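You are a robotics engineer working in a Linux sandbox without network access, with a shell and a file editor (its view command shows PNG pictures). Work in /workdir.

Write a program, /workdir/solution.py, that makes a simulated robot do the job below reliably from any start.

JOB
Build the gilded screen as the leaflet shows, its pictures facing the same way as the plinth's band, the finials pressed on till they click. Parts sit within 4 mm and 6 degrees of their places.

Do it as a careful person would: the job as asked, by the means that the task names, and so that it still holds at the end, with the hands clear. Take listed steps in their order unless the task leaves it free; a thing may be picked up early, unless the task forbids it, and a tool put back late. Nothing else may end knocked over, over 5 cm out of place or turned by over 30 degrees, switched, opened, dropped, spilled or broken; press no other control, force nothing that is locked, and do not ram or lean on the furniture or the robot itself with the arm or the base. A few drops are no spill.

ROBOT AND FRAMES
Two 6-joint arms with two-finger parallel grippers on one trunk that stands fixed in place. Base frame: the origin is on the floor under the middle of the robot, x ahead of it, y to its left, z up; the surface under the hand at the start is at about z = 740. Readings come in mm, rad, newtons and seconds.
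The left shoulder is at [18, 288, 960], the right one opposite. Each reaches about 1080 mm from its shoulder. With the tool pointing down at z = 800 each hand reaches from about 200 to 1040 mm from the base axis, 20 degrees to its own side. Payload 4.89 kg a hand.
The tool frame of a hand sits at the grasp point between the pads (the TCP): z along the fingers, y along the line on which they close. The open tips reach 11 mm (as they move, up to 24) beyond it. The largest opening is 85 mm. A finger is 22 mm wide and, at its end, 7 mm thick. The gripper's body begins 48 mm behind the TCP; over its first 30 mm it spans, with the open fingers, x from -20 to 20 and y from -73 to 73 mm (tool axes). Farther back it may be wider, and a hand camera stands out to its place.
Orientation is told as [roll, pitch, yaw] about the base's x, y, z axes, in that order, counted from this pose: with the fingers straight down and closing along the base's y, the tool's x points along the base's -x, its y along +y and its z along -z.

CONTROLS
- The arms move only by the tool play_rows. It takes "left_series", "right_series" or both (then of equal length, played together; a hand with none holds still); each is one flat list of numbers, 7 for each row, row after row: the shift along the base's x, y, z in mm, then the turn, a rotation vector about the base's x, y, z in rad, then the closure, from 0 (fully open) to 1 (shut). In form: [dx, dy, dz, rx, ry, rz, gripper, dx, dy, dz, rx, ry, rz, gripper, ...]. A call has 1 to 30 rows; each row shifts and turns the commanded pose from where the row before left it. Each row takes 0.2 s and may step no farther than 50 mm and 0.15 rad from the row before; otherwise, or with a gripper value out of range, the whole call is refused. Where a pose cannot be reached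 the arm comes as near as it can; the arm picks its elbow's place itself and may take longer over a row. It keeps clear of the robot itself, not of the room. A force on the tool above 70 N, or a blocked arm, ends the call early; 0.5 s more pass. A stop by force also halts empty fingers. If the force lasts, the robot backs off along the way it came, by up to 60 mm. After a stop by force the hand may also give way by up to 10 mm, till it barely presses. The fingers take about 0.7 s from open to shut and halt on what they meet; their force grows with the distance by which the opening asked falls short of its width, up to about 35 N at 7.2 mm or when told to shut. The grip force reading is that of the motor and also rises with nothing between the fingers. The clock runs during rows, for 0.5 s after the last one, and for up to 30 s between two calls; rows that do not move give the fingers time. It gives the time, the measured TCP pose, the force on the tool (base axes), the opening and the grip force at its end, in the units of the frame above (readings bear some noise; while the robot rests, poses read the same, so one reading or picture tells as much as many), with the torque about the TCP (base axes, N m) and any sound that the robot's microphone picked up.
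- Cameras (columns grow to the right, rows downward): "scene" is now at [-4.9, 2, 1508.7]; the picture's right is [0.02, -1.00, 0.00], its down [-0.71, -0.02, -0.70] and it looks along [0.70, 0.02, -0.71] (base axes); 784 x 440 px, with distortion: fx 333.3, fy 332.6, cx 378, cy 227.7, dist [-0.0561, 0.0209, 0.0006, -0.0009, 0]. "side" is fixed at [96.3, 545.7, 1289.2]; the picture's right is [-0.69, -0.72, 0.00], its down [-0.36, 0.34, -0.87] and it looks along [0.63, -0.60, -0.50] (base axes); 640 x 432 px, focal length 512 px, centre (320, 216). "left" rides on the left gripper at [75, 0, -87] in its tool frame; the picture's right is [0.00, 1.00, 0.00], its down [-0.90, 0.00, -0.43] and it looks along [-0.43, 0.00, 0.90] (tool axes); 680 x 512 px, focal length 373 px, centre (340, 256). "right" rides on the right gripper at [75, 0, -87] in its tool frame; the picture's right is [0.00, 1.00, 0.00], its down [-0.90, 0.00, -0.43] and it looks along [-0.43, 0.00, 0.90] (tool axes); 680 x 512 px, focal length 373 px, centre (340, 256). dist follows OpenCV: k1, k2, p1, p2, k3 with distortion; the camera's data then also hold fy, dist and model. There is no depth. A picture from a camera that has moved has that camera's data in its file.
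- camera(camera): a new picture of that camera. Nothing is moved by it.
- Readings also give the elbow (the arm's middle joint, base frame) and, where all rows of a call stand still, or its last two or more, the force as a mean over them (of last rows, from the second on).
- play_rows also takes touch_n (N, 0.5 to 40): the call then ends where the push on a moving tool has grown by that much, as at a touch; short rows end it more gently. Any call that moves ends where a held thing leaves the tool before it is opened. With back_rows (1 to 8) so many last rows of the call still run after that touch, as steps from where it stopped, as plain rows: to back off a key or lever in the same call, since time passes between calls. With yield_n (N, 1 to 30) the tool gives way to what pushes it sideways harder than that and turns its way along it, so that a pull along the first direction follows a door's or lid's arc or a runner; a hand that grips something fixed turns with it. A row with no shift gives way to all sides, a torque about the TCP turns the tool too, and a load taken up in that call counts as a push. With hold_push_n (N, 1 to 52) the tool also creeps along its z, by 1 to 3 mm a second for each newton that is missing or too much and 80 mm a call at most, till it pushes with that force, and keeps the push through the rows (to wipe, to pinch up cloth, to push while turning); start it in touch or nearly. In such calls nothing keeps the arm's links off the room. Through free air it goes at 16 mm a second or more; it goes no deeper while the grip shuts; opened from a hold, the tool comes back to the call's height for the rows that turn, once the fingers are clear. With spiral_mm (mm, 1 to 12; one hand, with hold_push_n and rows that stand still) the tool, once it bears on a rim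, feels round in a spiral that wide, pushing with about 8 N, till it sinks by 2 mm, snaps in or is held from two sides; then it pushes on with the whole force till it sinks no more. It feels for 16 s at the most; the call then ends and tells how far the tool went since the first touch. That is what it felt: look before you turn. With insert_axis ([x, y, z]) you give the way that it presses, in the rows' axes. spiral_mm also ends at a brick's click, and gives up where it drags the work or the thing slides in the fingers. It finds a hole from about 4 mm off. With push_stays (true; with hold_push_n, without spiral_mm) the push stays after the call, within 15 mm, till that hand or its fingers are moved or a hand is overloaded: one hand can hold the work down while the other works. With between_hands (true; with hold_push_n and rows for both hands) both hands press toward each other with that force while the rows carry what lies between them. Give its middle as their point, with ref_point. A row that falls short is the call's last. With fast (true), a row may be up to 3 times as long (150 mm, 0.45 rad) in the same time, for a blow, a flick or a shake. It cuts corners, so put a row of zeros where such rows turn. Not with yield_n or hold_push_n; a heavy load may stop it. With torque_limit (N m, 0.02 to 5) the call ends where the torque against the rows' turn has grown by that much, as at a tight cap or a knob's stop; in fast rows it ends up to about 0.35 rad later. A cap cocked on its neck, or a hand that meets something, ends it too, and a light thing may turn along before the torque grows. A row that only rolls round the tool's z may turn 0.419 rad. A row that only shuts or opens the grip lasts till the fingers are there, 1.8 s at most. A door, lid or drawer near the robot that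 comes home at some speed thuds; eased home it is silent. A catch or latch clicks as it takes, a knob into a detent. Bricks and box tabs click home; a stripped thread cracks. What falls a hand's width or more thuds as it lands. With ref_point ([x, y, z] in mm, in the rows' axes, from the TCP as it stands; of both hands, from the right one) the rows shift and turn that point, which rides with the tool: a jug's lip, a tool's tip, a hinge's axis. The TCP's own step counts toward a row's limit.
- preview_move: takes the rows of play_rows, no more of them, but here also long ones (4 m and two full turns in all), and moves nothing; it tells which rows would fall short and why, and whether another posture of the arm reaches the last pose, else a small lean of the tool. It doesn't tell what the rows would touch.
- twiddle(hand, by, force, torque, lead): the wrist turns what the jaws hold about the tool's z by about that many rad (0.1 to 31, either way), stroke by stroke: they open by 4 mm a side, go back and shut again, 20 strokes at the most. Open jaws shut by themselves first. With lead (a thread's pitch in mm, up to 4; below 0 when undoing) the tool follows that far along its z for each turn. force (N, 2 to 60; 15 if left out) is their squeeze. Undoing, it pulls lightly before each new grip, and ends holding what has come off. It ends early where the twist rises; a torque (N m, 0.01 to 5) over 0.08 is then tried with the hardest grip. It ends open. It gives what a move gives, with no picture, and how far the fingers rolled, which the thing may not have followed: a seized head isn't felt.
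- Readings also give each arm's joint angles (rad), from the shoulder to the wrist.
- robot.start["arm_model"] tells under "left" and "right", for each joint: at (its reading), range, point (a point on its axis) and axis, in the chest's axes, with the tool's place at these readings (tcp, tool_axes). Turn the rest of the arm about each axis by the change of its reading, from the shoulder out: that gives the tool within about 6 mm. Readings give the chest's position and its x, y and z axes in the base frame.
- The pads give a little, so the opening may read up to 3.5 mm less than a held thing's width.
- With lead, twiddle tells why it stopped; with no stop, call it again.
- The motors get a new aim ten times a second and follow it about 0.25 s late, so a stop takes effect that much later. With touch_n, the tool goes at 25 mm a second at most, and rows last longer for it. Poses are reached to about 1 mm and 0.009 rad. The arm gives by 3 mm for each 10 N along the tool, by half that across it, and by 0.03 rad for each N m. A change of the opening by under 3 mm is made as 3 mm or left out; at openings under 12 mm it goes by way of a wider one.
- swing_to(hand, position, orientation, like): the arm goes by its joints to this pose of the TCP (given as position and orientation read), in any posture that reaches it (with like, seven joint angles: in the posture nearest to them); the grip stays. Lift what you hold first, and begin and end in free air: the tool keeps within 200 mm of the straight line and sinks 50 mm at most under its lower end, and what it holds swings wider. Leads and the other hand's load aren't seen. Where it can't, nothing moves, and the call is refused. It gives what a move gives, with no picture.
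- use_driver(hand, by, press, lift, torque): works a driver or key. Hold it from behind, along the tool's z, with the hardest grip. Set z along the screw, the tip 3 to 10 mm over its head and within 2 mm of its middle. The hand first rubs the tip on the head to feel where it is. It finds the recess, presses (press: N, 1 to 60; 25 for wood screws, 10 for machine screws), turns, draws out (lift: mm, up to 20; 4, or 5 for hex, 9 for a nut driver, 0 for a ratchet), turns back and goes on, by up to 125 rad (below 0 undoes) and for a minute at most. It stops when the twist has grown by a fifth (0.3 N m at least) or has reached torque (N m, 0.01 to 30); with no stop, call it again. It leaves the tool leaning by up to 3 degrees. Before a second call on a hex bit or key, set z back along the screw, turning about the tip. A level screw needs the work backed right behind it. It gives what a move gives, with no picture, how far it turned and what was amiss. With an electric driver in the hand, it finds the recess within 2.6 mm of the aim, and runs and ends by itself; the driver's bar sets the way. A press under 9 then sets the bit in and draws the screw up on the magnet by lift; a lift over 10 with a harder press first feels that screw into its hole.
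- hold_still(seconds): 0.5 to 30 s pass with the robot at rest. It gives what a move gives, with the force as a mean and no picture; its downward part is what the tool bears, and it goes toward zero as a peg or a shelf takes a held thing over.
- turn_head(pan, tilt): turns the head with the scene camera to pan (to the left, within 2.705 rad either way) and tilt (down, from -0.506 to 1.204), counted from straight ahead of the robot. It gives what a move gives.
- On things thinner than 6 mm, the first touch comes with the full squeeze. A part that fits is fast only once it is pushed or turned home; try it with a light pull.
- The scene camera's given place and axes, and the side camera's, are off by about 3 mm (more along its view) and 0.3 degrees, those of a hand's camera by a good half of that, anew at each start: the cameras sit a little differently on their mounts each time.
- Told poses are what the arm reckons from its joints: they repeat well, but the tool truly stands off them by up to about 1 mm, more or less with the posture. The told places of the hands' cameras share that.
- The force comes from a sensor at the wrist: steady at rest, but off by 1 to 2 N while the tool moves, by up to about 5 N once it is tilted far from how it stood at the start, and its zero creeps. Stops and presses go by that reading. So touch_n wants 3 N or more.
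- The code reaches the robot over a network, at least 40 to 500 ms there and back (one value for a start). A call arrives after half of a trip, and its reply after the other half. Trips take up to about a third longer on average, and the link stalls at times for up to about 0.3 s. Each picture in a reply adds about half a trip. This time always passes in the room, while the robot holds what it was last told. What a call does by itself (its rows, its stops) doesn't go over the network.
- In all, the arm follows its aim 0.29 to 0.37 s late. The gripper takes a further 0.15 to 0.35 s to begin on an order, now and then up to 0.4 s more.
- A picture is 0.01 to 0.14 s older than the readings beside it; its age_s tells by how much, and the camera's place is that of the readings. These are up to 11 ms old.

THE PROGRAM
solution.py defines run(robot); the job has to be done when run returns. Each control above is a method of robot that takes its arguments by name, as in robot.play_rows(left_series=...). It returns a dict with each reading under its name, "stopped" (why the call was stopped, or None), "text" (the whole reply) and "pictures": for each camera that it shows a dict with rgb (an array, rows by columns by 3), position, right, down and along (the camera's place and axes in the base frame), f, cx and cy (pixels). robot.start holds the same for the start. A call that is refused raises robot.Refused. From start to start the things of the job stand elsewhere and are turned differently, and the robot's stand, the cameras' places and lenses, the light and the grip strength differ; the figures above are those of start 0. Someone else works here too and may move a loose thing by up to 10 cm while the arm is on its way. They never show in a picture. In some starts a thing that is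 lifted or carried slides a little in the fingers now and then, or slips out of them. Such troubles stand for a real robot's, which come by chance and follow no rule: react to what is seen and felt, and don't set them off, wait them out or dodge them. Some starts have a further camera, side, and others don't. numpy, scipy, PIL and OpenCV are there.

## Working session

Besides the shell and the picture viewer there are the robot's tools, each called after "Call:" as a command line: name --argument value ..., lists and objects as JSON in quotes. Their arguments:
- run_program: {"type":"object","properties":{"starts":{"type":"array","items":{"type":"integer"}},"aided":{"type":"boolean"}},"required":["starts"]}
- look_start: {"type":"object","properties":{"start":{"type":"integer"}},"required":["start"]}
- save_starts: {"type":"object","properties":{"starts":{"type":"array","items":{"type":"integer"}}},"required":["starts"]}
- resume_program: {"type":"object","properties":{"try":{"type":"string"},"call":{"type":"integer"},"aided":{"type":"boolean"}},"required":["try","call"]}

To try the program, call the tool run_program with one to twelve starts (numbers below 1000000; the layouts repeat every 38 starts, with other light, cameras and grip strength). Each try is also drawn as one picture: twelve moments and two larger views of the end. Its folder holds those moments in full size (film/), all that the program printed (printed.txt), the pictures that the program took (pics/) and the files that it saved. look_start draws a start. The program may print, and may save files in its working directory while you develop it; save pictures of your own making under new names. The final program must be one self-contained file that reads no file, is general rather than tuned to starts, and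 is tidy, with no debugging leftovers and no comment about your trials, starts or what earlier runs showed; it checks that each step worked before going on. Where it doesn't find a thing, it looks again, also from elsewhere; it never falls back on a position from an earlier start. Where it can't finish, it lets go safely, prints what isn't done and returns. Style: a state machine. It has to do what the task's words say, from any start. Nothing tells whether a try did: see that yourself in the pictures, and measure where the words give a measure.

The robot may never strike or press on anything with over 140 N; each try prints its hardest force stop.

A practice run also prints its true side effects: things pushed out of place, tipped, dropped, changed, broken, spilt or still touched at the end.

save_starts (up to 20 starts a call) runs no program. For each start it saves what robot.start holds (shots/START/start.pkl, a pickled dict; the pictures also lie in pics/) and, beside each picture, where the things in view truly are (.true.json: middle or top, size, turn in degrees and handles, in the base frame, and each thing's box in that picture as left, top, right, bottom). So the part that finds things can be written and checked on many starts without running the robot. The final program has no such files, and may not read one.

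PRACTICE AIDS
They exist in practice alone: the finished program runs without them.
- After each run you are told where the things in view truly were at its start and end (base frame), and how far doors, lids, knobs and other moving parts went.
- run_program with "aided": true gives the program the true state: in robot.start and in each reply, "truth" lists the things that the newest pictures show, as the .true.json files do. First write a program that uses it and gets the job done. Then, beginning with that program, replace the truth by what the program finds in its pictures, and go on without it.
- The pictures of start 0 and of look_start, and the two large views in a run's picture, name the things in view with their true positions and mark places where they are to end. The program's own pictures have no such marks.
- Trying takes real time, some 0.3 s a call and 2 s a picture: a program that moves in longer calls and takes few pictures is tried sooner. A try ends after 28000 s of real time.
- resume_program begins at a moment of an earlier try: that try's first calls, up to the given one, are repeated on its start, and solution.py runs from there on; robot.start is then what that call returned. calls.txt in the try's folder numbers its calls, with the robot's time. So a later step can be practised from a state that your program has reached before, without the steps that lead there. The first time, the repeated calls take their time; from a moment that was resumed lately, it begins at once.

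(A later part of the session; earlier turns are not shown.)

View /workdir/v/a.png

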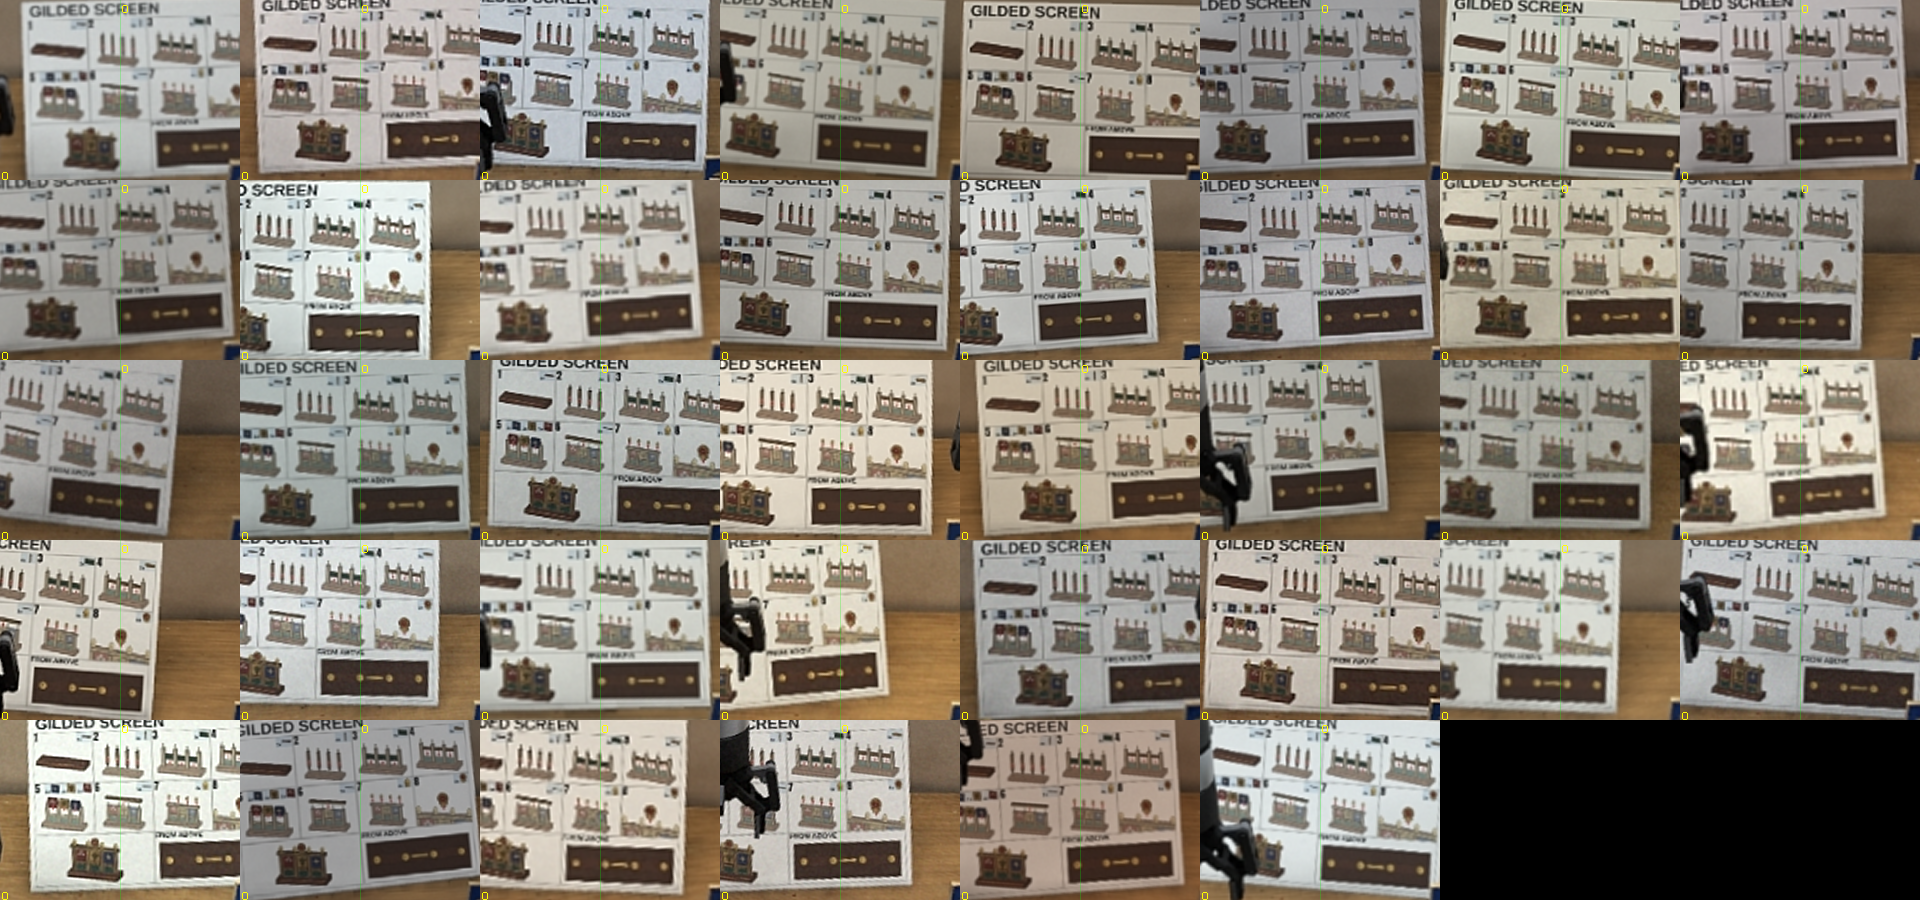

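```bash
cd /workdir && ls -la . src runs && cat src/a_head.py src/b_geom.py src/c_shape.py src/e_view.py
```

```text
.:
total 96
drwxr-xr-x  8 agent agent 4096 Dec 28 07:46 .
drwxr-xr-x 22 root  root  4096 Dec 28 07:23 ..
-rw-r--r--  1 agent agent  256 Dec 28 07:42 cal005.npy
-rw-r--r--  1 agent agent 1334 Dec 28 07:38 dev.py
-rw-r--r--  1 agent agent 1461 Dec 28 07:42 dv.py
-rw-r--r--  1 agent agent 1069 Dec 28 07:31 lib0.py
-rw-r--r--  1 agent agent  838 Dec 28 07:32 mont.py
drwxr-xr-x  2 agent agent 4096 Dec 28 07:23 pics
-rw-r--r--  1 agent agent  256 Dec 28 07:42 pl005.npy
drwxr-xr-x  5 agent agent 4096 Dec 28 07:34 runs
drwxr-xr-x 40 agent agent 4096 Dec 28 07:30 shots
-rw-r--r--  1 agent agent 2971 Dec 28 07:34 solution.py
drwxr-xr-x  2 agent agent 4096 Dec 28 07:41 src
drwxr-xr-x  3 agent agent 4096 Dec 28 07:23 start0
-rw-r--r--  1 agent agent  670 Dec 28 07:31 t1.py
-rw-r--r--  1 agent agent  510 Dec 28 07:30 t2.py
-rw-r--r--  1 agent agent 1039 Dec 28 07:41 t3.py
-rw-r--r--  1 agent agent  633 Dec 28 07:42 t4.py
-rw-r--r--  1 agent agent 2182 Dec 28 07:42 t5.py
-rw-r--r--  1 agent agent  954 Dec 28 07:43 t6.py
-rw-r--r--  1 agent agent 1505 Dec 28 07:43 t7.py
-rw-r--r--  1 agent agent  956 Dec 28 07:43 t8.py
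-rw-r--r--  1 agent agent 2047 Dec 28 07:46 t9.py
drwxr-xr-x  2 agent agent 4096 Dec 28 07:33 v

runs:
total 20
drwxr-xr-x 5 agent agent 4096 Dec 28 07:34 .
drwxr-xr-x 8 agent agent 4096 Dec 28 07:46 ..
drwxr-xr-x 3 agent agent 4096 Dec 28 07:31 003_start13
drwxr-xr-x 4 agent agent 4096 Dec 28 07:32 004_start0
drwxr-xr-x 4 agent agent 4096 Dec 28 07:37 005_start0

src:
total 36
drwxr-xr-x 2 agent agent 4096 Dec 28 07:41 .
drwxr-xr-x 8 agent agent 4096 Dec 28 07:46 ..
-rw-r--r-- 1 agent agent  459 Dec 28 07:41 a_head.py
-rw-r--r-- 1 agent agent 2702 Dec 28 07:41 b_geom.py
-rw-r--r-- 1 agent agent 4126 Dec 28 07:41 c_shape.py
-rw-r--r-- 1 agent agent 9502 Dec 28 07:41 e_view.py
"""Builds the gilded screen: posts, green panels, rails, pictures, beam, finials, crest.

Every part is found by fitting its outline to pictures of the hand cameras, is measured again
in the fingers before it is set in, and is looked at once more when it has been let go.
Lengths are in mm and angles in rad; a pose is a 4 x 4 matrix in the robot's base frame.
"""
import itertools

import cv2
import numpy as np
from scipy.spatial.transform import Rotation


# ------------------------------------------------------------------ poses and boxes

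X, Y, Z = np.eye(3)
QUARTER = np.pi / 2


def pose(position=(0, 0, 0), turn=(0, 0, 0)):
    """A pose from a position and a rotation vector or matrix."""
    turn = np.asarray(turn, float)
    result = np.eye(4)
    result[:3, :3] = turn if turn.ndim == 2 else cv2.Rodrigues(turn)[0]
    result[:3, 3] = position
    return result


def spin(axis, angle):
    return pose(turn=np.asarray(axis, float) * angle)


def inverse(frame):
    return pose(-frame[:3, :3].T @ frame[:3, 3], frame[:3, :3].T)


def apply(frame, points):
    return np.asarray(points, float) @ frame[:3, :3].T + frame[:3, 3]


def shifted(frame, shift):
    """The pose moved along the base's axes."""
    return pose(shift) @ frame


def turn_between(start, end):
    """The rotation vector, in the base's axes, that leads from one pose to another."""
    return Rotation.from_matrix(end[:3, :3] @ start[:3, :3].T).as_rotvec()


def unit(vector):
    return vector / (np.linalg.norm(vector, axis=-1, keepdims=True) + 1e-12)


def norm(vector):
    return float(np.linalg.norm(vector))


def box(x, y, z, frame=None):
    """A box, as its pose and half sizes, from its ranges along the axes of a frame."""
    ranges = np.array([x, y, z], float)
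    middle = pose(ranges.mean(1))
    return (middle if frame is None else frame @ middle), np.abs(ranges[:, 1] - ranges[:, 0]) / 2


def placed(frame, boxes):
    return [(frame @ middle, half) for middle, half in boxes]


def in_boxes(points, boxes):
    """The points in the frame of each box (boxes x points x 3), and the half sizes."""
    frames = np.array([middle for middle, _ in boxes])
    local = (points[None] - frames[:, None, :3, 3]) @ frames[:, :3, :3]
    return local, np.array([half for _, half in boxes])[:, None]


def distance_to(points, boxes):
    """How far each point is from the nearest box; below 0 inside."""
    if not boxes:
        return np.full(len(points), np.inf)
    local, half = in_boxes(points, boxes)
    beyond = np.abs(local) - half
    return (np.linalg.norm(np.maximum(beyond, 0), axis=2) + np.minimum(beyond.max(2), 0)).min(0)


def hidden(eye, points, boxes, shrink=0.15):
    """Which of the points the boxes hide from the eye."""
    if not boxes or not len(points):
        return np.zeros(len(points), bool)
    local, half = in_boxes(np.vstack([eye, points]), boxes)
    ray = local[:, 1:] - local[:, :1] + 1e-9
    low, high = (-half + shrink - local[:, :1]) / ray, (half - shrink - local[:, :1]) / ray
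    enter, leave = np.minimum(low, high).max(2), np.maximum(low, high).min(2)
    return ((enter < leave) & (enter < 1) & (leave > 0)).any(0)


# ------------------------------------------------------------------ shapes

def line(start, end, step=2.5):
    """Points along a straight edge, each with its direction."""
    start, end = np.array(start, float), np.array(end, float)
    count = max(2, round(norm(end - start) / step))
    share = (np.arange(count) + 0.5)[:, None] / count
    return np.hstack([start + share * (end - start), np.tile(unit(end - start), (count, 1))])


def circle(radius, frame, count=20):
    angle = (np.arange(count) + 0.5) * 2 * np.pi / count
    outward = np.stack([np.cos(angle), np.sin(angle), 0 * angle], 1)
    return np.hstack([apply(frame, radius * outward), np.cross(Z, outward) @ frame[:3, :3].T])


def box_edges(solid, step=2.5):
    middle, half = solid
    edges = []
    for axis in range(3):
        for signs in itertools.product((-1, 1), repeat=2):
            start, end = (apply(middle, np.insert(signs, axis, side) * half) for side in (-1, 1))
            edges.append(line(start, end, min(max(step, half[axis] / 12), 6)))
    return np.vstack(edges)


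class Lathe:
    """A body of revolution about the z axis of a frame; its profile lists (z, radius)."""

    def __init__(self, profile, frame=np.eye(4), count=24):
        self.frame = frame
        profile = np.array(profile, float)
        run = unit(np.diff(profile, axis=0))
        normals = np.stack([-run[:, 1], run[:, 0]], 1)
        self.flanks = np.array([
            [*(a + (b - a) * (i + 0.5) / parts), *normal]
            for a, b, normal in zip(profile, profile[1:], normals) if abs(normal[1]) > 0.1
            for parts in [max(1, round(norm(b - a) / 1.5))] for i in range(parts)])
        self.rings = np.vstack([circle(r, pose((0, 0, z)), count) for z, r in profile[1:-1]])
        self.before, self.after = np.repeat(normals[:-1], count, 0), np.repeat(normals[1:], count, 0)

    def outline(self, eye):
        """The silhouette and the creases that an eye sees."""
        eye = apply(inverse(self.frame), eye)
        z, radius, axial, radial = self.flanks.T
        cosine = (radius - axial / radial * (eye[2] - z)) / (np.hypot(*eye[:2]) + 1e-9)
        edges = []
        for side in (-1, 1):
            angle = np.arctan2(eye[1], eye[0]) + side * np.arccos(np.clip(cosine, -1, 1))
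            cos, sin = np.cos(angle), np.sin(angle)
            edges.append(np.stack([radius * cos, radius * sin, z, -axial * cos, -axial * sin, radial],
                                  1)[np.abs(cosine) < 0.98])
        sight = eye - self.rings[:, :3]
        sight = np.stack([sight[:, 2], (sight * np.cross(self.rings[:, 3:], Z)).sum(1)], 1)
        first, second = (sight * self.before).sum(1) > 0, (sight * self.after).sum(1) > 0
        sharp = (self.before * self.after).sum(1) < 0.3
        edges = np.vstack(edges + [self.rings[(first != second) | (sharp & first)]])
        return np.hstack([apply(self.frame, edges[:, :3]), edges[:, 3:] @ self.frame[:3, :3].T])


class Shape:
    """A part made of boxes and turned bodies, with marks: further lines on its faces."""

    def __init__(self, boxes=(), lathes=(), marks=(), cores=(), hull=()):
        self.lathes = lathes
        self.cores = list(boxes) + list(cores)
        self.hull = list(hull) or list(boxes)
        self.edges = np.vstack([self.true_edges(solid, list(boxes)) for solid in boxes]
                               + list(marks) + [np.zeros((0, 6))])

    @staticmethod
    def true_edges(solid, boxes):
        """The edges of one box that remain edges when all boxes are joined."""
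        edges = box_edges(solid)
        first = np.roll(np.abs(edges[:, 3:]), 1, 1) * 0.05
        second = np.roll(first, 1, 1)
        filled = sum((distance_to(edges[:, :3] + a * first + b * second, boxes) < 0).astype(int)
                     for a in (-1, 1) for b in (-1, 1))
        return edges[filled % 2 == 1]

    def outline(self, eye):
        """Points and directions of the edges that an eye in the part's frame sees."""
        edges = np.vstack([self.edges] + [lathe.outline(eye) for lathe in self.lathes])
        return edges[~hidden(eye, edges[:, :3], self.cores)]


# ------------------------------------------------------------------ pictures

BINS = 12


def sample(image, pixels):
    """Reads an image between its pixels; the last axis of pixels holds column and row."""
    flat = pixels.reshape(-1, 2).astype(np.float32) - 0.5
    rows = -(-len(flat) // 1024)
    grid = np.resize(flat, (rows, 1024, 2))
    values = cv2.remap(image, grid, None, cv2.INTER_LINEAR, borderMode=cv2.BORDER_REPLICATE)
    return values.reshape(rows * 1024, -1)[:len(flat)].reshape(pixels.shape[:-1] + image.shape[2:])


class View:
    """One picture with its camera's pose and the boxes that stand in its way."""

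    def __init__(self, picture, correction=np.eye(4), blockers=()):
        axes = np.stack([picture[name] for name in ('right', 'down', 'along')], 1)
        self.told = pose(picture['position'], Rotation.from_matrix(axes).as_matrix())
        self.camera = self.told @ correction
        self.focal = np.array([picture['f'], picture.get('fy', picture['f'])])
        self.centre = np.array([picture['cx'], picture['cy']])
        self.distortion = picture.get('dist')
        self.blockers = list(blockers)
        self.rgb = picture['rgb']
        self.size = np.array(self.rgb.shape[1::-1])
        rgb = self.rgb.astype(np.float32)
        self.light = np.log(cv2.GaussianBlur(rgb.mean(2), (0, 0), 0.7) + 25)
        red, green, blue = cv2.split(np.log(cv2.GaussianBlur(rgb, (0, 0), 1.0) + 10))
        self.gold = green - blue - 0.9 * (red - green)
        self.red = red - green
        self.colour = cv2.merge([self.light, 1.2 * self.gold, 1.2 * self.red])
        self.strengths = {}

    @property
    def eye(self):
        return self.camera[:3, 3]

    def pixels(self, points):
        """Where points, given in the camera's frame, appear."""
        flat = points[..., :2] / np.maximum(points[..., 2:], 1.0)
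        if self.distortion is not None:
            square = np.minimum((flat ** 2).sum(-1, keepdims=True), 4.0)
            flat = flat * (1 + self.distortion[0] * square + self.distortion[1] * square ** 2)
        return flat * self.focal + self.centre

    def project(self, points):
        return self.pixels(apply(inverse(self.camera), points))

    def inside(self, pixels, border=4):
        return ((pixels > border) & (pixels < self.size - border)).all(-1)

    def sees(self, points, blockers=()):
        ahead = (points - self.eye) @ self.camera[:3, 2] > 20
        return (ahead & self.inside(self.project(points))
                & ~hidden(self.eye, points, self.blockers + list(blockers)))

    def outline(self, shape, frame, blockers=()):
        """The visible edge points of a part, in its own frame, and their normals in the picture."""
        edges = shape.outline(apply(inverse(frame), self.eye))
        edges = edges[self.sees(apply(frame, edges[:, :3]), blockers)]
        points = apply(frame, edges[:, :3])
        run = self.project(points + edges[:, 3:] @ frame[:3, :3].T) - self.project(points)
        length = np.linalg.norm(run, axis=1)
        keep = length * np.linalg.norm(points - self.eye, axis=1) > 0.2 * self.focal[0]
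        return edges[keep, :3], (run[:, ::-1] * (1, -1))[keep] / length[keep, None]

    def strength(self, spread):
        """For each direction and pixel: how clearly an edge lies within spread pixels (0 to 1)."""
        if spread not in self.strengths:
            dx = cv2.Sobel(self.colour, cv2.CV_32F, 1, 0, scale=1 / 8)
            dy = cv2.Sobel(self.colour, cv2.CV_32F, 0, 1, scale=1 / 8)
            xx, xy, yy = (cv2.GaussianBlur(v.sum(2), (0, 0), 0.6) for v in (dx * dx, dx * dy, dy * dy))
            maps = []
            for angle in np.arange(BINS) * np.pi / BINS:
                cos, sin = np.float32(np.cos(angle)), np.float32(np.sin(angle))
                across = np.maximum(cos * cos * xx + 2 * cos * sin * xy + sin * sin * yy, 0)
                edge = np.maximum(np.sqrt(across) - 1.5 * np.sqrt(np.abs(xx + yy - across)), 0) ** 2
                edge = edge / (edge + 0.035 ** 2)
                if spread:
                    edge = cv2.GaussianBlur(cv2.dilate(edge, np.ones((2 * spread + 1,) * 2)),
                                            (0, 0), 0.6 * spread)
                maps.append(np.pad(edge[1:-1, 1:-1], 1))
            self.strengths[spread] = np.stack(maps)
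        return self.strengths[spread]

    def score(self, points, normals, spread):
        """Sums the edge strength over points (tries x points x 3) for each try."""
        bins = np.round(np.arctan2(normals[:, 1], normals[:, 0]) * BINS / np.pi).astype(int) % BINS
        pixels = np.clip(self.project(points), 0, self.size - 1).astype(int)
        return self.strength(spread)[bins, pixels[..., 1], pixels[..., 0]].sum(-1)

    def nearest_edges(self, pixels, normals, reach):
        """Along each normal: the offset to the likeliest edge, and how clear it is (0 to 1)."""
        offsets = np.arange(-reach - 1.5, reach + 1.6, 0.5)
        spots = pixels[:, None] + offsets[None, :, None] * normals[:, None]
        along = (normals[:, ::-1] * (1, -1))[:, None]
        profile = sum(sample(self.colour, spots + side * along) for side in (-1, 0, 1)) / 3
        slope = np.linalg.norm(profile[:, 4:] - profile[:, :-4], axis=2) / 2
        left, middle, right = slope[:, :-2], slope[:, 1:-1], slope[:, 2:]
        offsets = offsets[3:-3]
        clear = middle ** 2 / (middle ** 2 + 0.03 ** 2) * ((middle >= left) & (middle > right))
        best = (clear * np.exp(-0.5 * (offsets / reach) ** 2)).argmax(1)
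        rows = np.arange(len(best))
        bend = np.minimum((left - 2 * middle + right)[rows, best], -1e-6)
        fine = np.clip(0.25 * (left - right)[rows, best] / bend, -0.25, 0.25)
        return offsets[best] + fine, clear[rows, best]


def nudge(change):
    """A small pose from a shift and a rotation vector."""
    return pose(change[:3], change[3:])


def adjust(terms, sigma, reaches):
    """Least squares on edges, near zero by sigma.

    Each term is (view, shape, blockers, relative), where relative(unknowns) is the pose of the
    shape in the frame of the view's camera. Returns the unknowns and each term's matched and
    expected number of edge points.
    """
    sigma = np.asarray(sigma, float)
    unknowns = np.zeros(len(sigma))
    for reach in reaches:
        rows, misses, weights, matches = [], [], [], []
        for view, shape, blockers, relative in terms:
            frame = relative(unknowns)
            points, normals = view.outline(shape, view.camera @ frame, blockers)
            if not len(points):
                matches.append((0.0, 0))
                continue
            pixels = view.pixels(apply(frame, points))
            miss, clear = view.nearest_edges(pixels, normals, reach)
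            moved = [view.pixels(apply(relative(unknowns + step), points))
                     for step in np.diag(sigma * 1e-3)]
            rows.append(((np.array(moved) - pixels) * normals).sum(2).T * 1e3)
            misses.append(miss)
            weights.append(clear)
            matches.append((float((clear * np.exp(-0.5 * (miss / 0.8) ** 2)).sum()), len(points)))
        if rows:
            rows, misses, weights = np.vstack(rows), np.concatenate(misses), np.concatenate(weights)
            step = np.zeros(len(sigma))
            for _ in range(4):
                robust = weights / (1 + ((misses - rows @ step) / (0.4 * reach)) ** 2) ** 2 * 2 / reach
                normal = (rows.T * robust) @ rows + np.eye(len(sigma))
                step = np.linalg.solve(normal, (rows.T * robust) @ misses - unknowns / sigma)
            unknowns = unknowns + step * sigma
    return unknowns, np.array(matches)


def refine(shape, frame, views, sigma, blockers=(), reaches=(3, 3, 2, 2, 1.5, 1.5), axes=None):
    """Fits a part's pose to pictures; returns the pose and the share of its edges that match.

    sigma bounds the shifts along and turns about the given axes (the base's by default).
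    """
    pivot = pose(frame[:3, 3], np.eye(3) if axes is None else axes[:3, :3])
    rest = inverse(pivot) @ frame
    terms = [(view, shape, blockers,
              lambda change, seen=inverse(view.camera) @ pivot: seen @ nudge(change) @ rest)
             for view in views]
    change, matches = adjust(terms, sigma, reaches)
    return pivot @ nudge(change) @ rest, matches[:, 0].sum() / (matches[:, 1].sum() + 5)


def scan(shape, frames, shifts, views, spread, blockers=(), most=90):
    """Tries each pose with each shift; returns (score, pose) of its best shift, best first."""
    found = []
    for frame in frames:
        total, count = np.zeros(len(shifts)), 5
        for view in views:
            points, normals = view.outline(shape, frame, blockers)
            every = 1 + len(points) // most
            points, normals = apply(frame, points[::every]), normals[::every]
            total += view.score(points[None] + shifts[:, None], normals, spread)
            count += len(points)
        found.append((total.max() / count, shifted(frame, shifts[total.argmax()])))
    return sorted(found, key=lambda entry: -entry[0])


def lattice(*ranges):
    """All shifts made of steps along some directions; each range is (direction, extent, step)."""
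    shifts = np.zeros((1, 3))
    for direction, extent, step in ranges:
        steps = np.arange(-round(extent / step), round(extent / step) + 1) * step
        shifts = (shifts[:, None] + steps[None, :, None] * direction).reshape(-1, 3)
    return shifts
```

```bash
cd /workdir && cat dv.py dev.py mont.py lib0.py t5.py t9.py; cat shots/0/pics/000_scene.true.json | head -150
```

```text
"""dev helpers: load the sources, draw overlays"""
import pickle,glob,json,os,sys,time
for f in sorted(glob.glob('/workdir/src/[a-y]_*.py')): exec(compile(open(f).read(),f,'exec'))
from mont import mont
def pic(path):
    if path.endswith('.pkl'):
        r=pickle.load(open(path,'rb')); return r['pictures'][list(r['pictures'])[0]]
    p=json.load(open(path[:-4]+'.json')); p['rgb']=cv2.imread(path)[:,:,::-1].copy(); return p
def overlay(view,items,s=3,crop=True,gamma=0.7,pad=25,blockers=()):
    im=(np.power(view.rgb[:,:,::-1]/255.,gamma)*255).astype(np.uint8)
    im=cv2.resize(im,None,fx=s,fy=s,interpolation=cv2.INTER_CUBIC); allp=[]
    for sh,fr in items:
        pts,n=view.outline(sh,fr,blockers); px=view.project(apply(fr,pts)); allp.append(px)
        for u in px: cv2.circle(im,(int((u[0]*s-.5)*16),int((u[1]*s-.5)*16)),14,(255,255,0),-1,cv2.LINE_AA,4)
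    allp=np.vstack(allp)
    if crop and len(allp):
        a=np.maximum(allp.min(0)-pad,0)*s; b=(allp.max(0)+pad)*s
        im=im[int(a[1]):int(b[1]),int(a[0]):int(b[0])]
    return im
import dev
def rp(v): return dict(position=v.eye,right=v.camera[:3,0],down=v.camera[:3,1],along=v.camera[:3,2],f=v.focal[0],cx=340,cy=256,rgb=v.rgb)
def toolpose(r,side): return pose(r[side+'_position'],Rotation.from_euler('xyz',r[side+'_orientation']).as_matrix()@np.diag([-1.,1,-1]))
def rct(v,F,o,u,w,ru,rv,s,gamma=0.6,grid=10): return dev.rect(rp(v),apply(F,o),F[:3,:3]@u,F[:3,:3]@w,ru,rv,s,gamma,grid)
import pickle,cv2,numpy as np
def load(path,c=None):
    r=pickle.load(open(path,'rb')); p=r['pictures'][c or list(r['pictures'])[0]]; return p,r
def proj(p,X):
    X=np.asarray(X,float)-p['position']; z=X@p['along']
    return np.stack([p['cx']+p['f']*(X@p['right'])/z,p['cy']+p['f']*(X@p['down'])/z],-1)
def rect(p,o,u,v,ru,rv,s,gamma=0.6,grid=10):
    """orthographic view of the plane through o spanned by u (right) and v (up)"""
    a=np.arange(ru[0],ru[1],1/s); b=np.arange(rv[1],rv[0],-1/s)
    X=np.array(o,float)+a[None,:,None]*np.array(u,float)+b[:,None,None]*np.array(v,float)
    uv=proj(p,X).astype(np.float32)-0.5
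    im=cv2.remap(p['rgb'][:,:,::-1].copy(),uv[...,0],uv[...,1],cv2.INTER_CUBIC)
    im=(np.power(im/255.,gamma)*255).astype(np.uint8); ov=im.copy()
    for k in range(int(np.ceil(ru[0]/grid))*grid,int(ru[1]),grid):
        x=int(round((k-ru[0])*s)); cv2.line(ov,(x,0),(x,im.shape[0]),(0,255,0),1); cv2.putText(im,str(k),(x+1,12),0,0.35,(0,255,255),1); cv2.putText(ov,str(k),(x+1,12),0,0.35,(0,255,255),1)
    for k in range(int(np.ceil(rv[0]/grid))*grid,int(rv[1]),grid):
        y=int(round((rv[1]-k)*s)); cv2.line(ov,(0,y),(im.shape[1],y),(0,255,0),1); cv2.putText(im,str(k),(1,y-1),0,0.35,(0,255,255),1); cv2.putText(ov,str(k),(1,y-1),0,0.35,(0,255,255),1)
    return cv2.addWeighted(im,0.75,ov,0.25,0)
import sys,cv2,numpy as np
def mont(files,out,cols=2,scale=1.0,rot=True):
    ims=[]
    for f in files:
        im=cv2.imread(f) if isinstance(f,str) else f
        if rot: im=im[::-1,::-1].copy()
        im=cv2.resize(im,None,fx=scale,fy=scale,interpolation=cv2.INTER_CUBIC if scale>1 else cv2.INTER_AREA)
        if isinstance(f,str): cv2.putText(im,f.split('/')[-1][:-4],(5,18),0,0.6,(0,255,255),2)
        ims.append(im)
    h=max(i.shape[0] for i in ims); w=max(i.shape[1] for i in ims)
    ims=[cv2.copyMakeBorder(i,0,h-i.shape[0],0,w-i.shape[1],cv2.BORDER_CONSTANT) for i in ims]
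    while len(ims)%cols: ims.append(ims[0]*0)
    cv2.imwrite(out,np.vstack([np.hstack(ims[j:j+cols]) for j in range(0,len(ims),cols)]))
if __name__=='__main__':
    mont(sys.argv[5:],sys.argv[1],int(sys.argv[2]),float(sys.argv[3]),int(sys.argv[4]))
import numpy as np, cv2, time, pickle
from scipy.spatial.transform import Rotation as Rot
R0 = np.diag([-1.0, 1.0, -1.0])
def rpy(r,p,y): return Rot.from_euler('xyz',[r,p,y]).as_matrix() @ R0
class Arm:
    def __init__(s, robot, side):
        s.robot=robot; s.side=side; s.last=robot.start
        s.p=np.array(robot.start[side+'_position'],float); s.R=rpy(*robot.start[side+'_orientation']); s.g=0.0
    def go(s,p,R=None,g=None,step=45,rstep=0.14,**kw):
        p=np.array(p,float); R=s.R if R is None else R; g=s.g if g is None else g
        rv=Rot.from_matrix(R@s.R.T).as_rotvec(); d=p-s.p
        n=int(max(1,np.ceil(np.linalg.norm(d)/step),np.ceil(np.linalg.norm(rv)/rstep)))
        rows=[[*(d/n),*(rv/n),g]]*n
        for i in range(0,n,30):
            r=s.robot.play_rows(**{s.side+'_series':[float(x) for row in rows[i:i+30] for x in row]},**kw)
        s.p,s.R,s.g=p,R,g; s.last=r
        return r
def save(r,name):
    for c,p in r['pictures'].items():
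        cv2.imwrite(f'{name}_{c}.png',p['rgb'][:,:,::-1])
    pickle.dump(r,open(name+'.pkl','wb'))
from dv import *
def pads(w,tip=11.0,far=-10.9,near=11.0,a=1.3,b=6.6,L=37.5,r=4.0):
    g={}
    for s in(-1,1):
        h=w/2
        for k,l in dict(far=line((far,s*h,tip-L+2),(far,s*h,tip-5),1.5),tip=line((-6,s*h,tip),(6,s*h,tip),1.5),
            a=line((near,s*(h+a),tip-L+2),(near,s*(h+a),tip-5),1.5),b=line((near,s*(h+b),tip-L+2),(near,s*(h+b),tip-5),1.5),
            corner=line((near-r+.66*r,s*(h+.5),tip-r+.75*r),(near-r+.66*r,s*(h+b-.7),tip-r+.75*r),0.7),
            top=line((near,s*(h+a+.5),tip-L),(near,s*(h+b-.5),tip-L),0.7),
            top2=line((-9,s*h,tip-L),(9,s*h,tip-L),2)).items(): g.setdefault(k,[]).append(l)
    return {k:np.vstack(v) for k,v in g.items()}
data=[]
for i in range(38):
    s=pickle.load(open(f'shots/{i}/start.pkl','rb'))
    for side in('left','right'): data.append((View(s['pictures'][side]),toolpose(s,side),s[side+'_width']))
def run(**kw):
    xs=[];res={};qs=[]
    for v,T,w in data:
        g=pads(85.2,**kw); sh=Shape(marks=list(g.values()))
        v.camera=v.told
        r=scan(sh,[T],lattice((v.told[:3,0],6,.5),(v.told[:3,1],6,.5),(v.told[:3,2],9,1)),[v],1)
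        c0=pose(-v.told[:3,:3].T@(r[0][1][:3,3]-T[:3,3]))
        x,m=adjust([(v,sh,(),lambda x: inverse(v.told@c0@nudge(x))@T)],[3,3,3,.002,.002,.002],(3,3,2,2,1.5,1.5))
        c=c0@nudge(x); v.camera=v.told@c; xs.append([*c[:3,3],*x[3:]]); qs.append(m[0,0]/m[0,1])
        for k,e in g.items():
            p,n=v.outline(Shape(marks=[e]),T); 
            n=n*np.sign((n*(v.project(apply(T,p+ {'far':X,'tip':Z,'corner':Z,'top':Z,'top2':Z}.get(k,0*X)+(k in'ab')*np.sign(p[:,1:2])*Y))-v.project(apply(T,p)))).sum(1))[:,None]
            o,cl=v.nearest_edges(v.project(apply(T,p)),n,3); res.setdefault(k,[]).append((np.median(o),np.median(cl)))
    xs=np.array(xs); print(kw,'mean',np.round(xs.mean(0),4),'sd',np.round(xs.std(0),4),'q',np.round(np.percentile(qs,[0,10,50]),2))
    print({k:(np.round(np.median(np.array(v),0),2).tolist(),round(float(np.std(np.array(v)[:,0])),2)) for k,v in res.items()}); print(np.round(xs[0],3))
    return sh
if __name__=='__main__':
    sh=run()
    mont([overlay(v,[(sh,T)],3,gamma=.5) for v,T,w in data[:3]],'v/a.png',1,1,False)
from dv import *
def truth(i):
    seen={}
    for f in glob.glob(f'shots/{i}/pics/*.true.json'):
        for t in json.load(open(f))['things']: seen[(t['name'],tuple(t['centre']))]=t
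    return list(seen.values())
if __name__=='__main__':
  S={}; leaf=[]
  for i in range(38):
    s=pickle.load(open(f'shots/{i}/start.pkl','rb')); T=truth(i)
    o=np.array([t for t in T if t['name']=='sun crest'][0]['centre'])-[639,-390,789]; P=o+[714,-45,782]
    for c in('left','right','scene'):
        v=View(s['pictures'][c])
        def col(pts):
            pts=np.array(pts,float).reshape(-1,3); px=v.project(pts); ok=v.inside(px)&((px[:,1]<300)|(abs(px[:,0]-340)<110)|(c=='scene'))&(px[:,1]<470)
            if ok.sum()==0: return None
            return np.median(np.stack([sample(v.gold,px[ok]),sample(v.red,px[ok]),sample(v.light,px[ok])],1),0)
        b=col(P+[-100,0,-30]+lattice((X,30,10),(Y,350,20)))
        if b is None: continue
        S.setdefault((c,'board'),[]).append(b)
        it={'table':P+[-205,0,-42]+lattice((Y,350,20)),'plinth':P+[-25,0,0]+lattice((Y,130,20)),'clamp':P+[[-56,140,-24],[-56,-140,-24]],'leaf':P+[[175,90,10]],'cloth':P+[[60,520,0]]}
        for t in T:
            k=t['name']; ce=np.array(t['centre'])
            if k=='grooved post': it['pin']=ce+[0,0,75]
            elif 'panel' in k: it[k]=ce+[-4,0,8]+lattice((Y,24,8),(Z,4,4))
            elif k=='top beam': it[k]=ce+[0,0,9]+lattice((np.array([np.cos(np.radians(t['yaw'])),np.sin(np.radians(t['yaw'])),0]),100,20))
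            else: it[k]=ce+lattice((X,6,3),(Y,6,3))
        for k,p in it.items():
            r=col(p)
            if r is not None: S.setdefault((c=='scene',k),[]).append(r-b)
    v=View(s['pictures']['scene']); 
    leaf.append(dev.rect(dict(rp(v),cx=v.centre[0],cy=v.centre[1]),P+[150,-45,-42],-Y,unit(np.array([.5,0,.87])),(-200,200),(0,300),0.6,1.0,1000))
  for k,v in sorted(S.items(),key=str):
    v=np.array(v); print(k,len(v),*[np.round(np.percentile(v[:,j],[3,25,50,75,97]),2) for j in range(3)])
  mont(leaf,'v/a.png',8,1,False)
{"time_s": 0.0, "things": [{"name": "grooved post", "centre": [794.0, 315.0, 848.0], "size": [22.0, 22.0, 180.0], "yaw": -90.0, "tilt": 0, "foot_top_z": [758.0, 938.0], "box": [275, 170, 292, 213]}, {"name": "grooved post", "centre": [794.0, 260.0, 848.0], "size": [22.0, 22.0, 180.0], "yaw": -90.0, "tilt": 0, "foot_top_z": [758.0, 938.0], "box": [294, 170, 309, 213]}, {"name": "grooved post", "centre": [794.0, 205.0, 848.0], "size": [22.0, 22.0, 180.0], "yaw": -90.0, "tilt": 0, "foot_top_z": [758.0, 938.0], "box": [313, 187, 325, 213]}, {"name": "grooved post", "centre": [794.0, 150.0, 848.0], "size": [22.0, 22.0, 180.0], "yaw": -90.0, "tilt": 0, "foot_top_z": [758.0, 938.0], "box": [330, 177, 341, 214]}, {"name": "short green panel", "centre": [754.0, -390.0, 776.0], "size": [68.0, 8.0, 40.0], "yaw": -90.0, "tilt": 0, "foot_top_z": [756.0, 796.0], "box": [494, 217, 518, 227]}, {"name": "gilded rail", "centre": [657.0, 160.0, 760.0], "size": [68.0, 18.0, 16.0], "yaw": -162.0, "tilt": 0, "foot_top_z": [752.0, 768.0], "box": [325, 236, 334, 255]}, {"name": "short green panel", "centre": [699.0, -290.0, 776.0], "size": [68.0, 8.0, 40.0], "yaw": -90.0, "tilt": 0, "foot_top_z": [756.0, 796.0], "box": [466, 229, 490, 238]}, {"name": "gilded rail",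 "centre": [659.0, 238.0, 760.0], "size": [68.0, 18.0, 16.0], "yaw": 178.0, "tilt": 0, "foot_top_z": [752.0, 768.0], "box": [299, 236, 309, 255]}, {"name": "short green panel", "centre": [699.0, -390.0, 776.0], "size": [68.0, 8.0, 40.0], "yaw": -90.0, "tilt": 0, "foot_top_z": [756.0, 796.0], "box": [498, 230, 524, 239]}, {"name": "gilded rail", "centre": [728.0, 163.0, 760.0], "size": [68.0, 18.0, 16.0], "yaw": -87.0, "tilt": 0, "foot_top_z": [752.0, 768.0], "box": [321, 226, 342, 233]}, {"name": "lily panel", "centre": [809.0, -390.0, 792.0], "size": [68.0, 8.0, 73.0], "yaw": -90.0, "tilt": 0, "foot_top_z": [756.0, 829.0], "box": [490, 198, 517, 215]}, {"name": "olive panel", "centre": [754.0, -290.0, 792.0], "size": [68.0, 8.0, 73.0], "yaw": -90.0, "tilt": 0, "foot_top_z": [756.0, 829.0], "box": [463, 210, 490, 226]}, {"name": "star panel", "centre": [809.0, -290.0, 792.0], "size": [68.0, 8.0, 73.0], "yaw": -90.0, "tilt": 0, "foot_top_z": [756.0, 829.0], "box": [460, 197, 485, 214]}, {"name": "top beam", "centre": [568.0, -164.0, 761.0], "size": [290.0, 28.0, 18.0], "yaw": -97.0, "tilt": 0, "foot_top_z": [752.0, 770.0], "box": [389, 261, 494, 284]}, {"name": "sun crest", "centre": [639.0, -390.0, 789.0], "size": [50.0, 8.0, 66.0], "yaw": -90.0, "tilt": 0, "foot_top_z": [756.0, 822.0], "box": [507, 239, 527, 254]}, {"name": "acorn finial", "centre": [558.0, 330.0, 763.0], "size": [21.0, 21.0, 35.0], "yaw": 111.0, "tilt": 85, "foot_top_z": [751.0, 775.0], "box": [259, 267, 272, 275]}]}
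```

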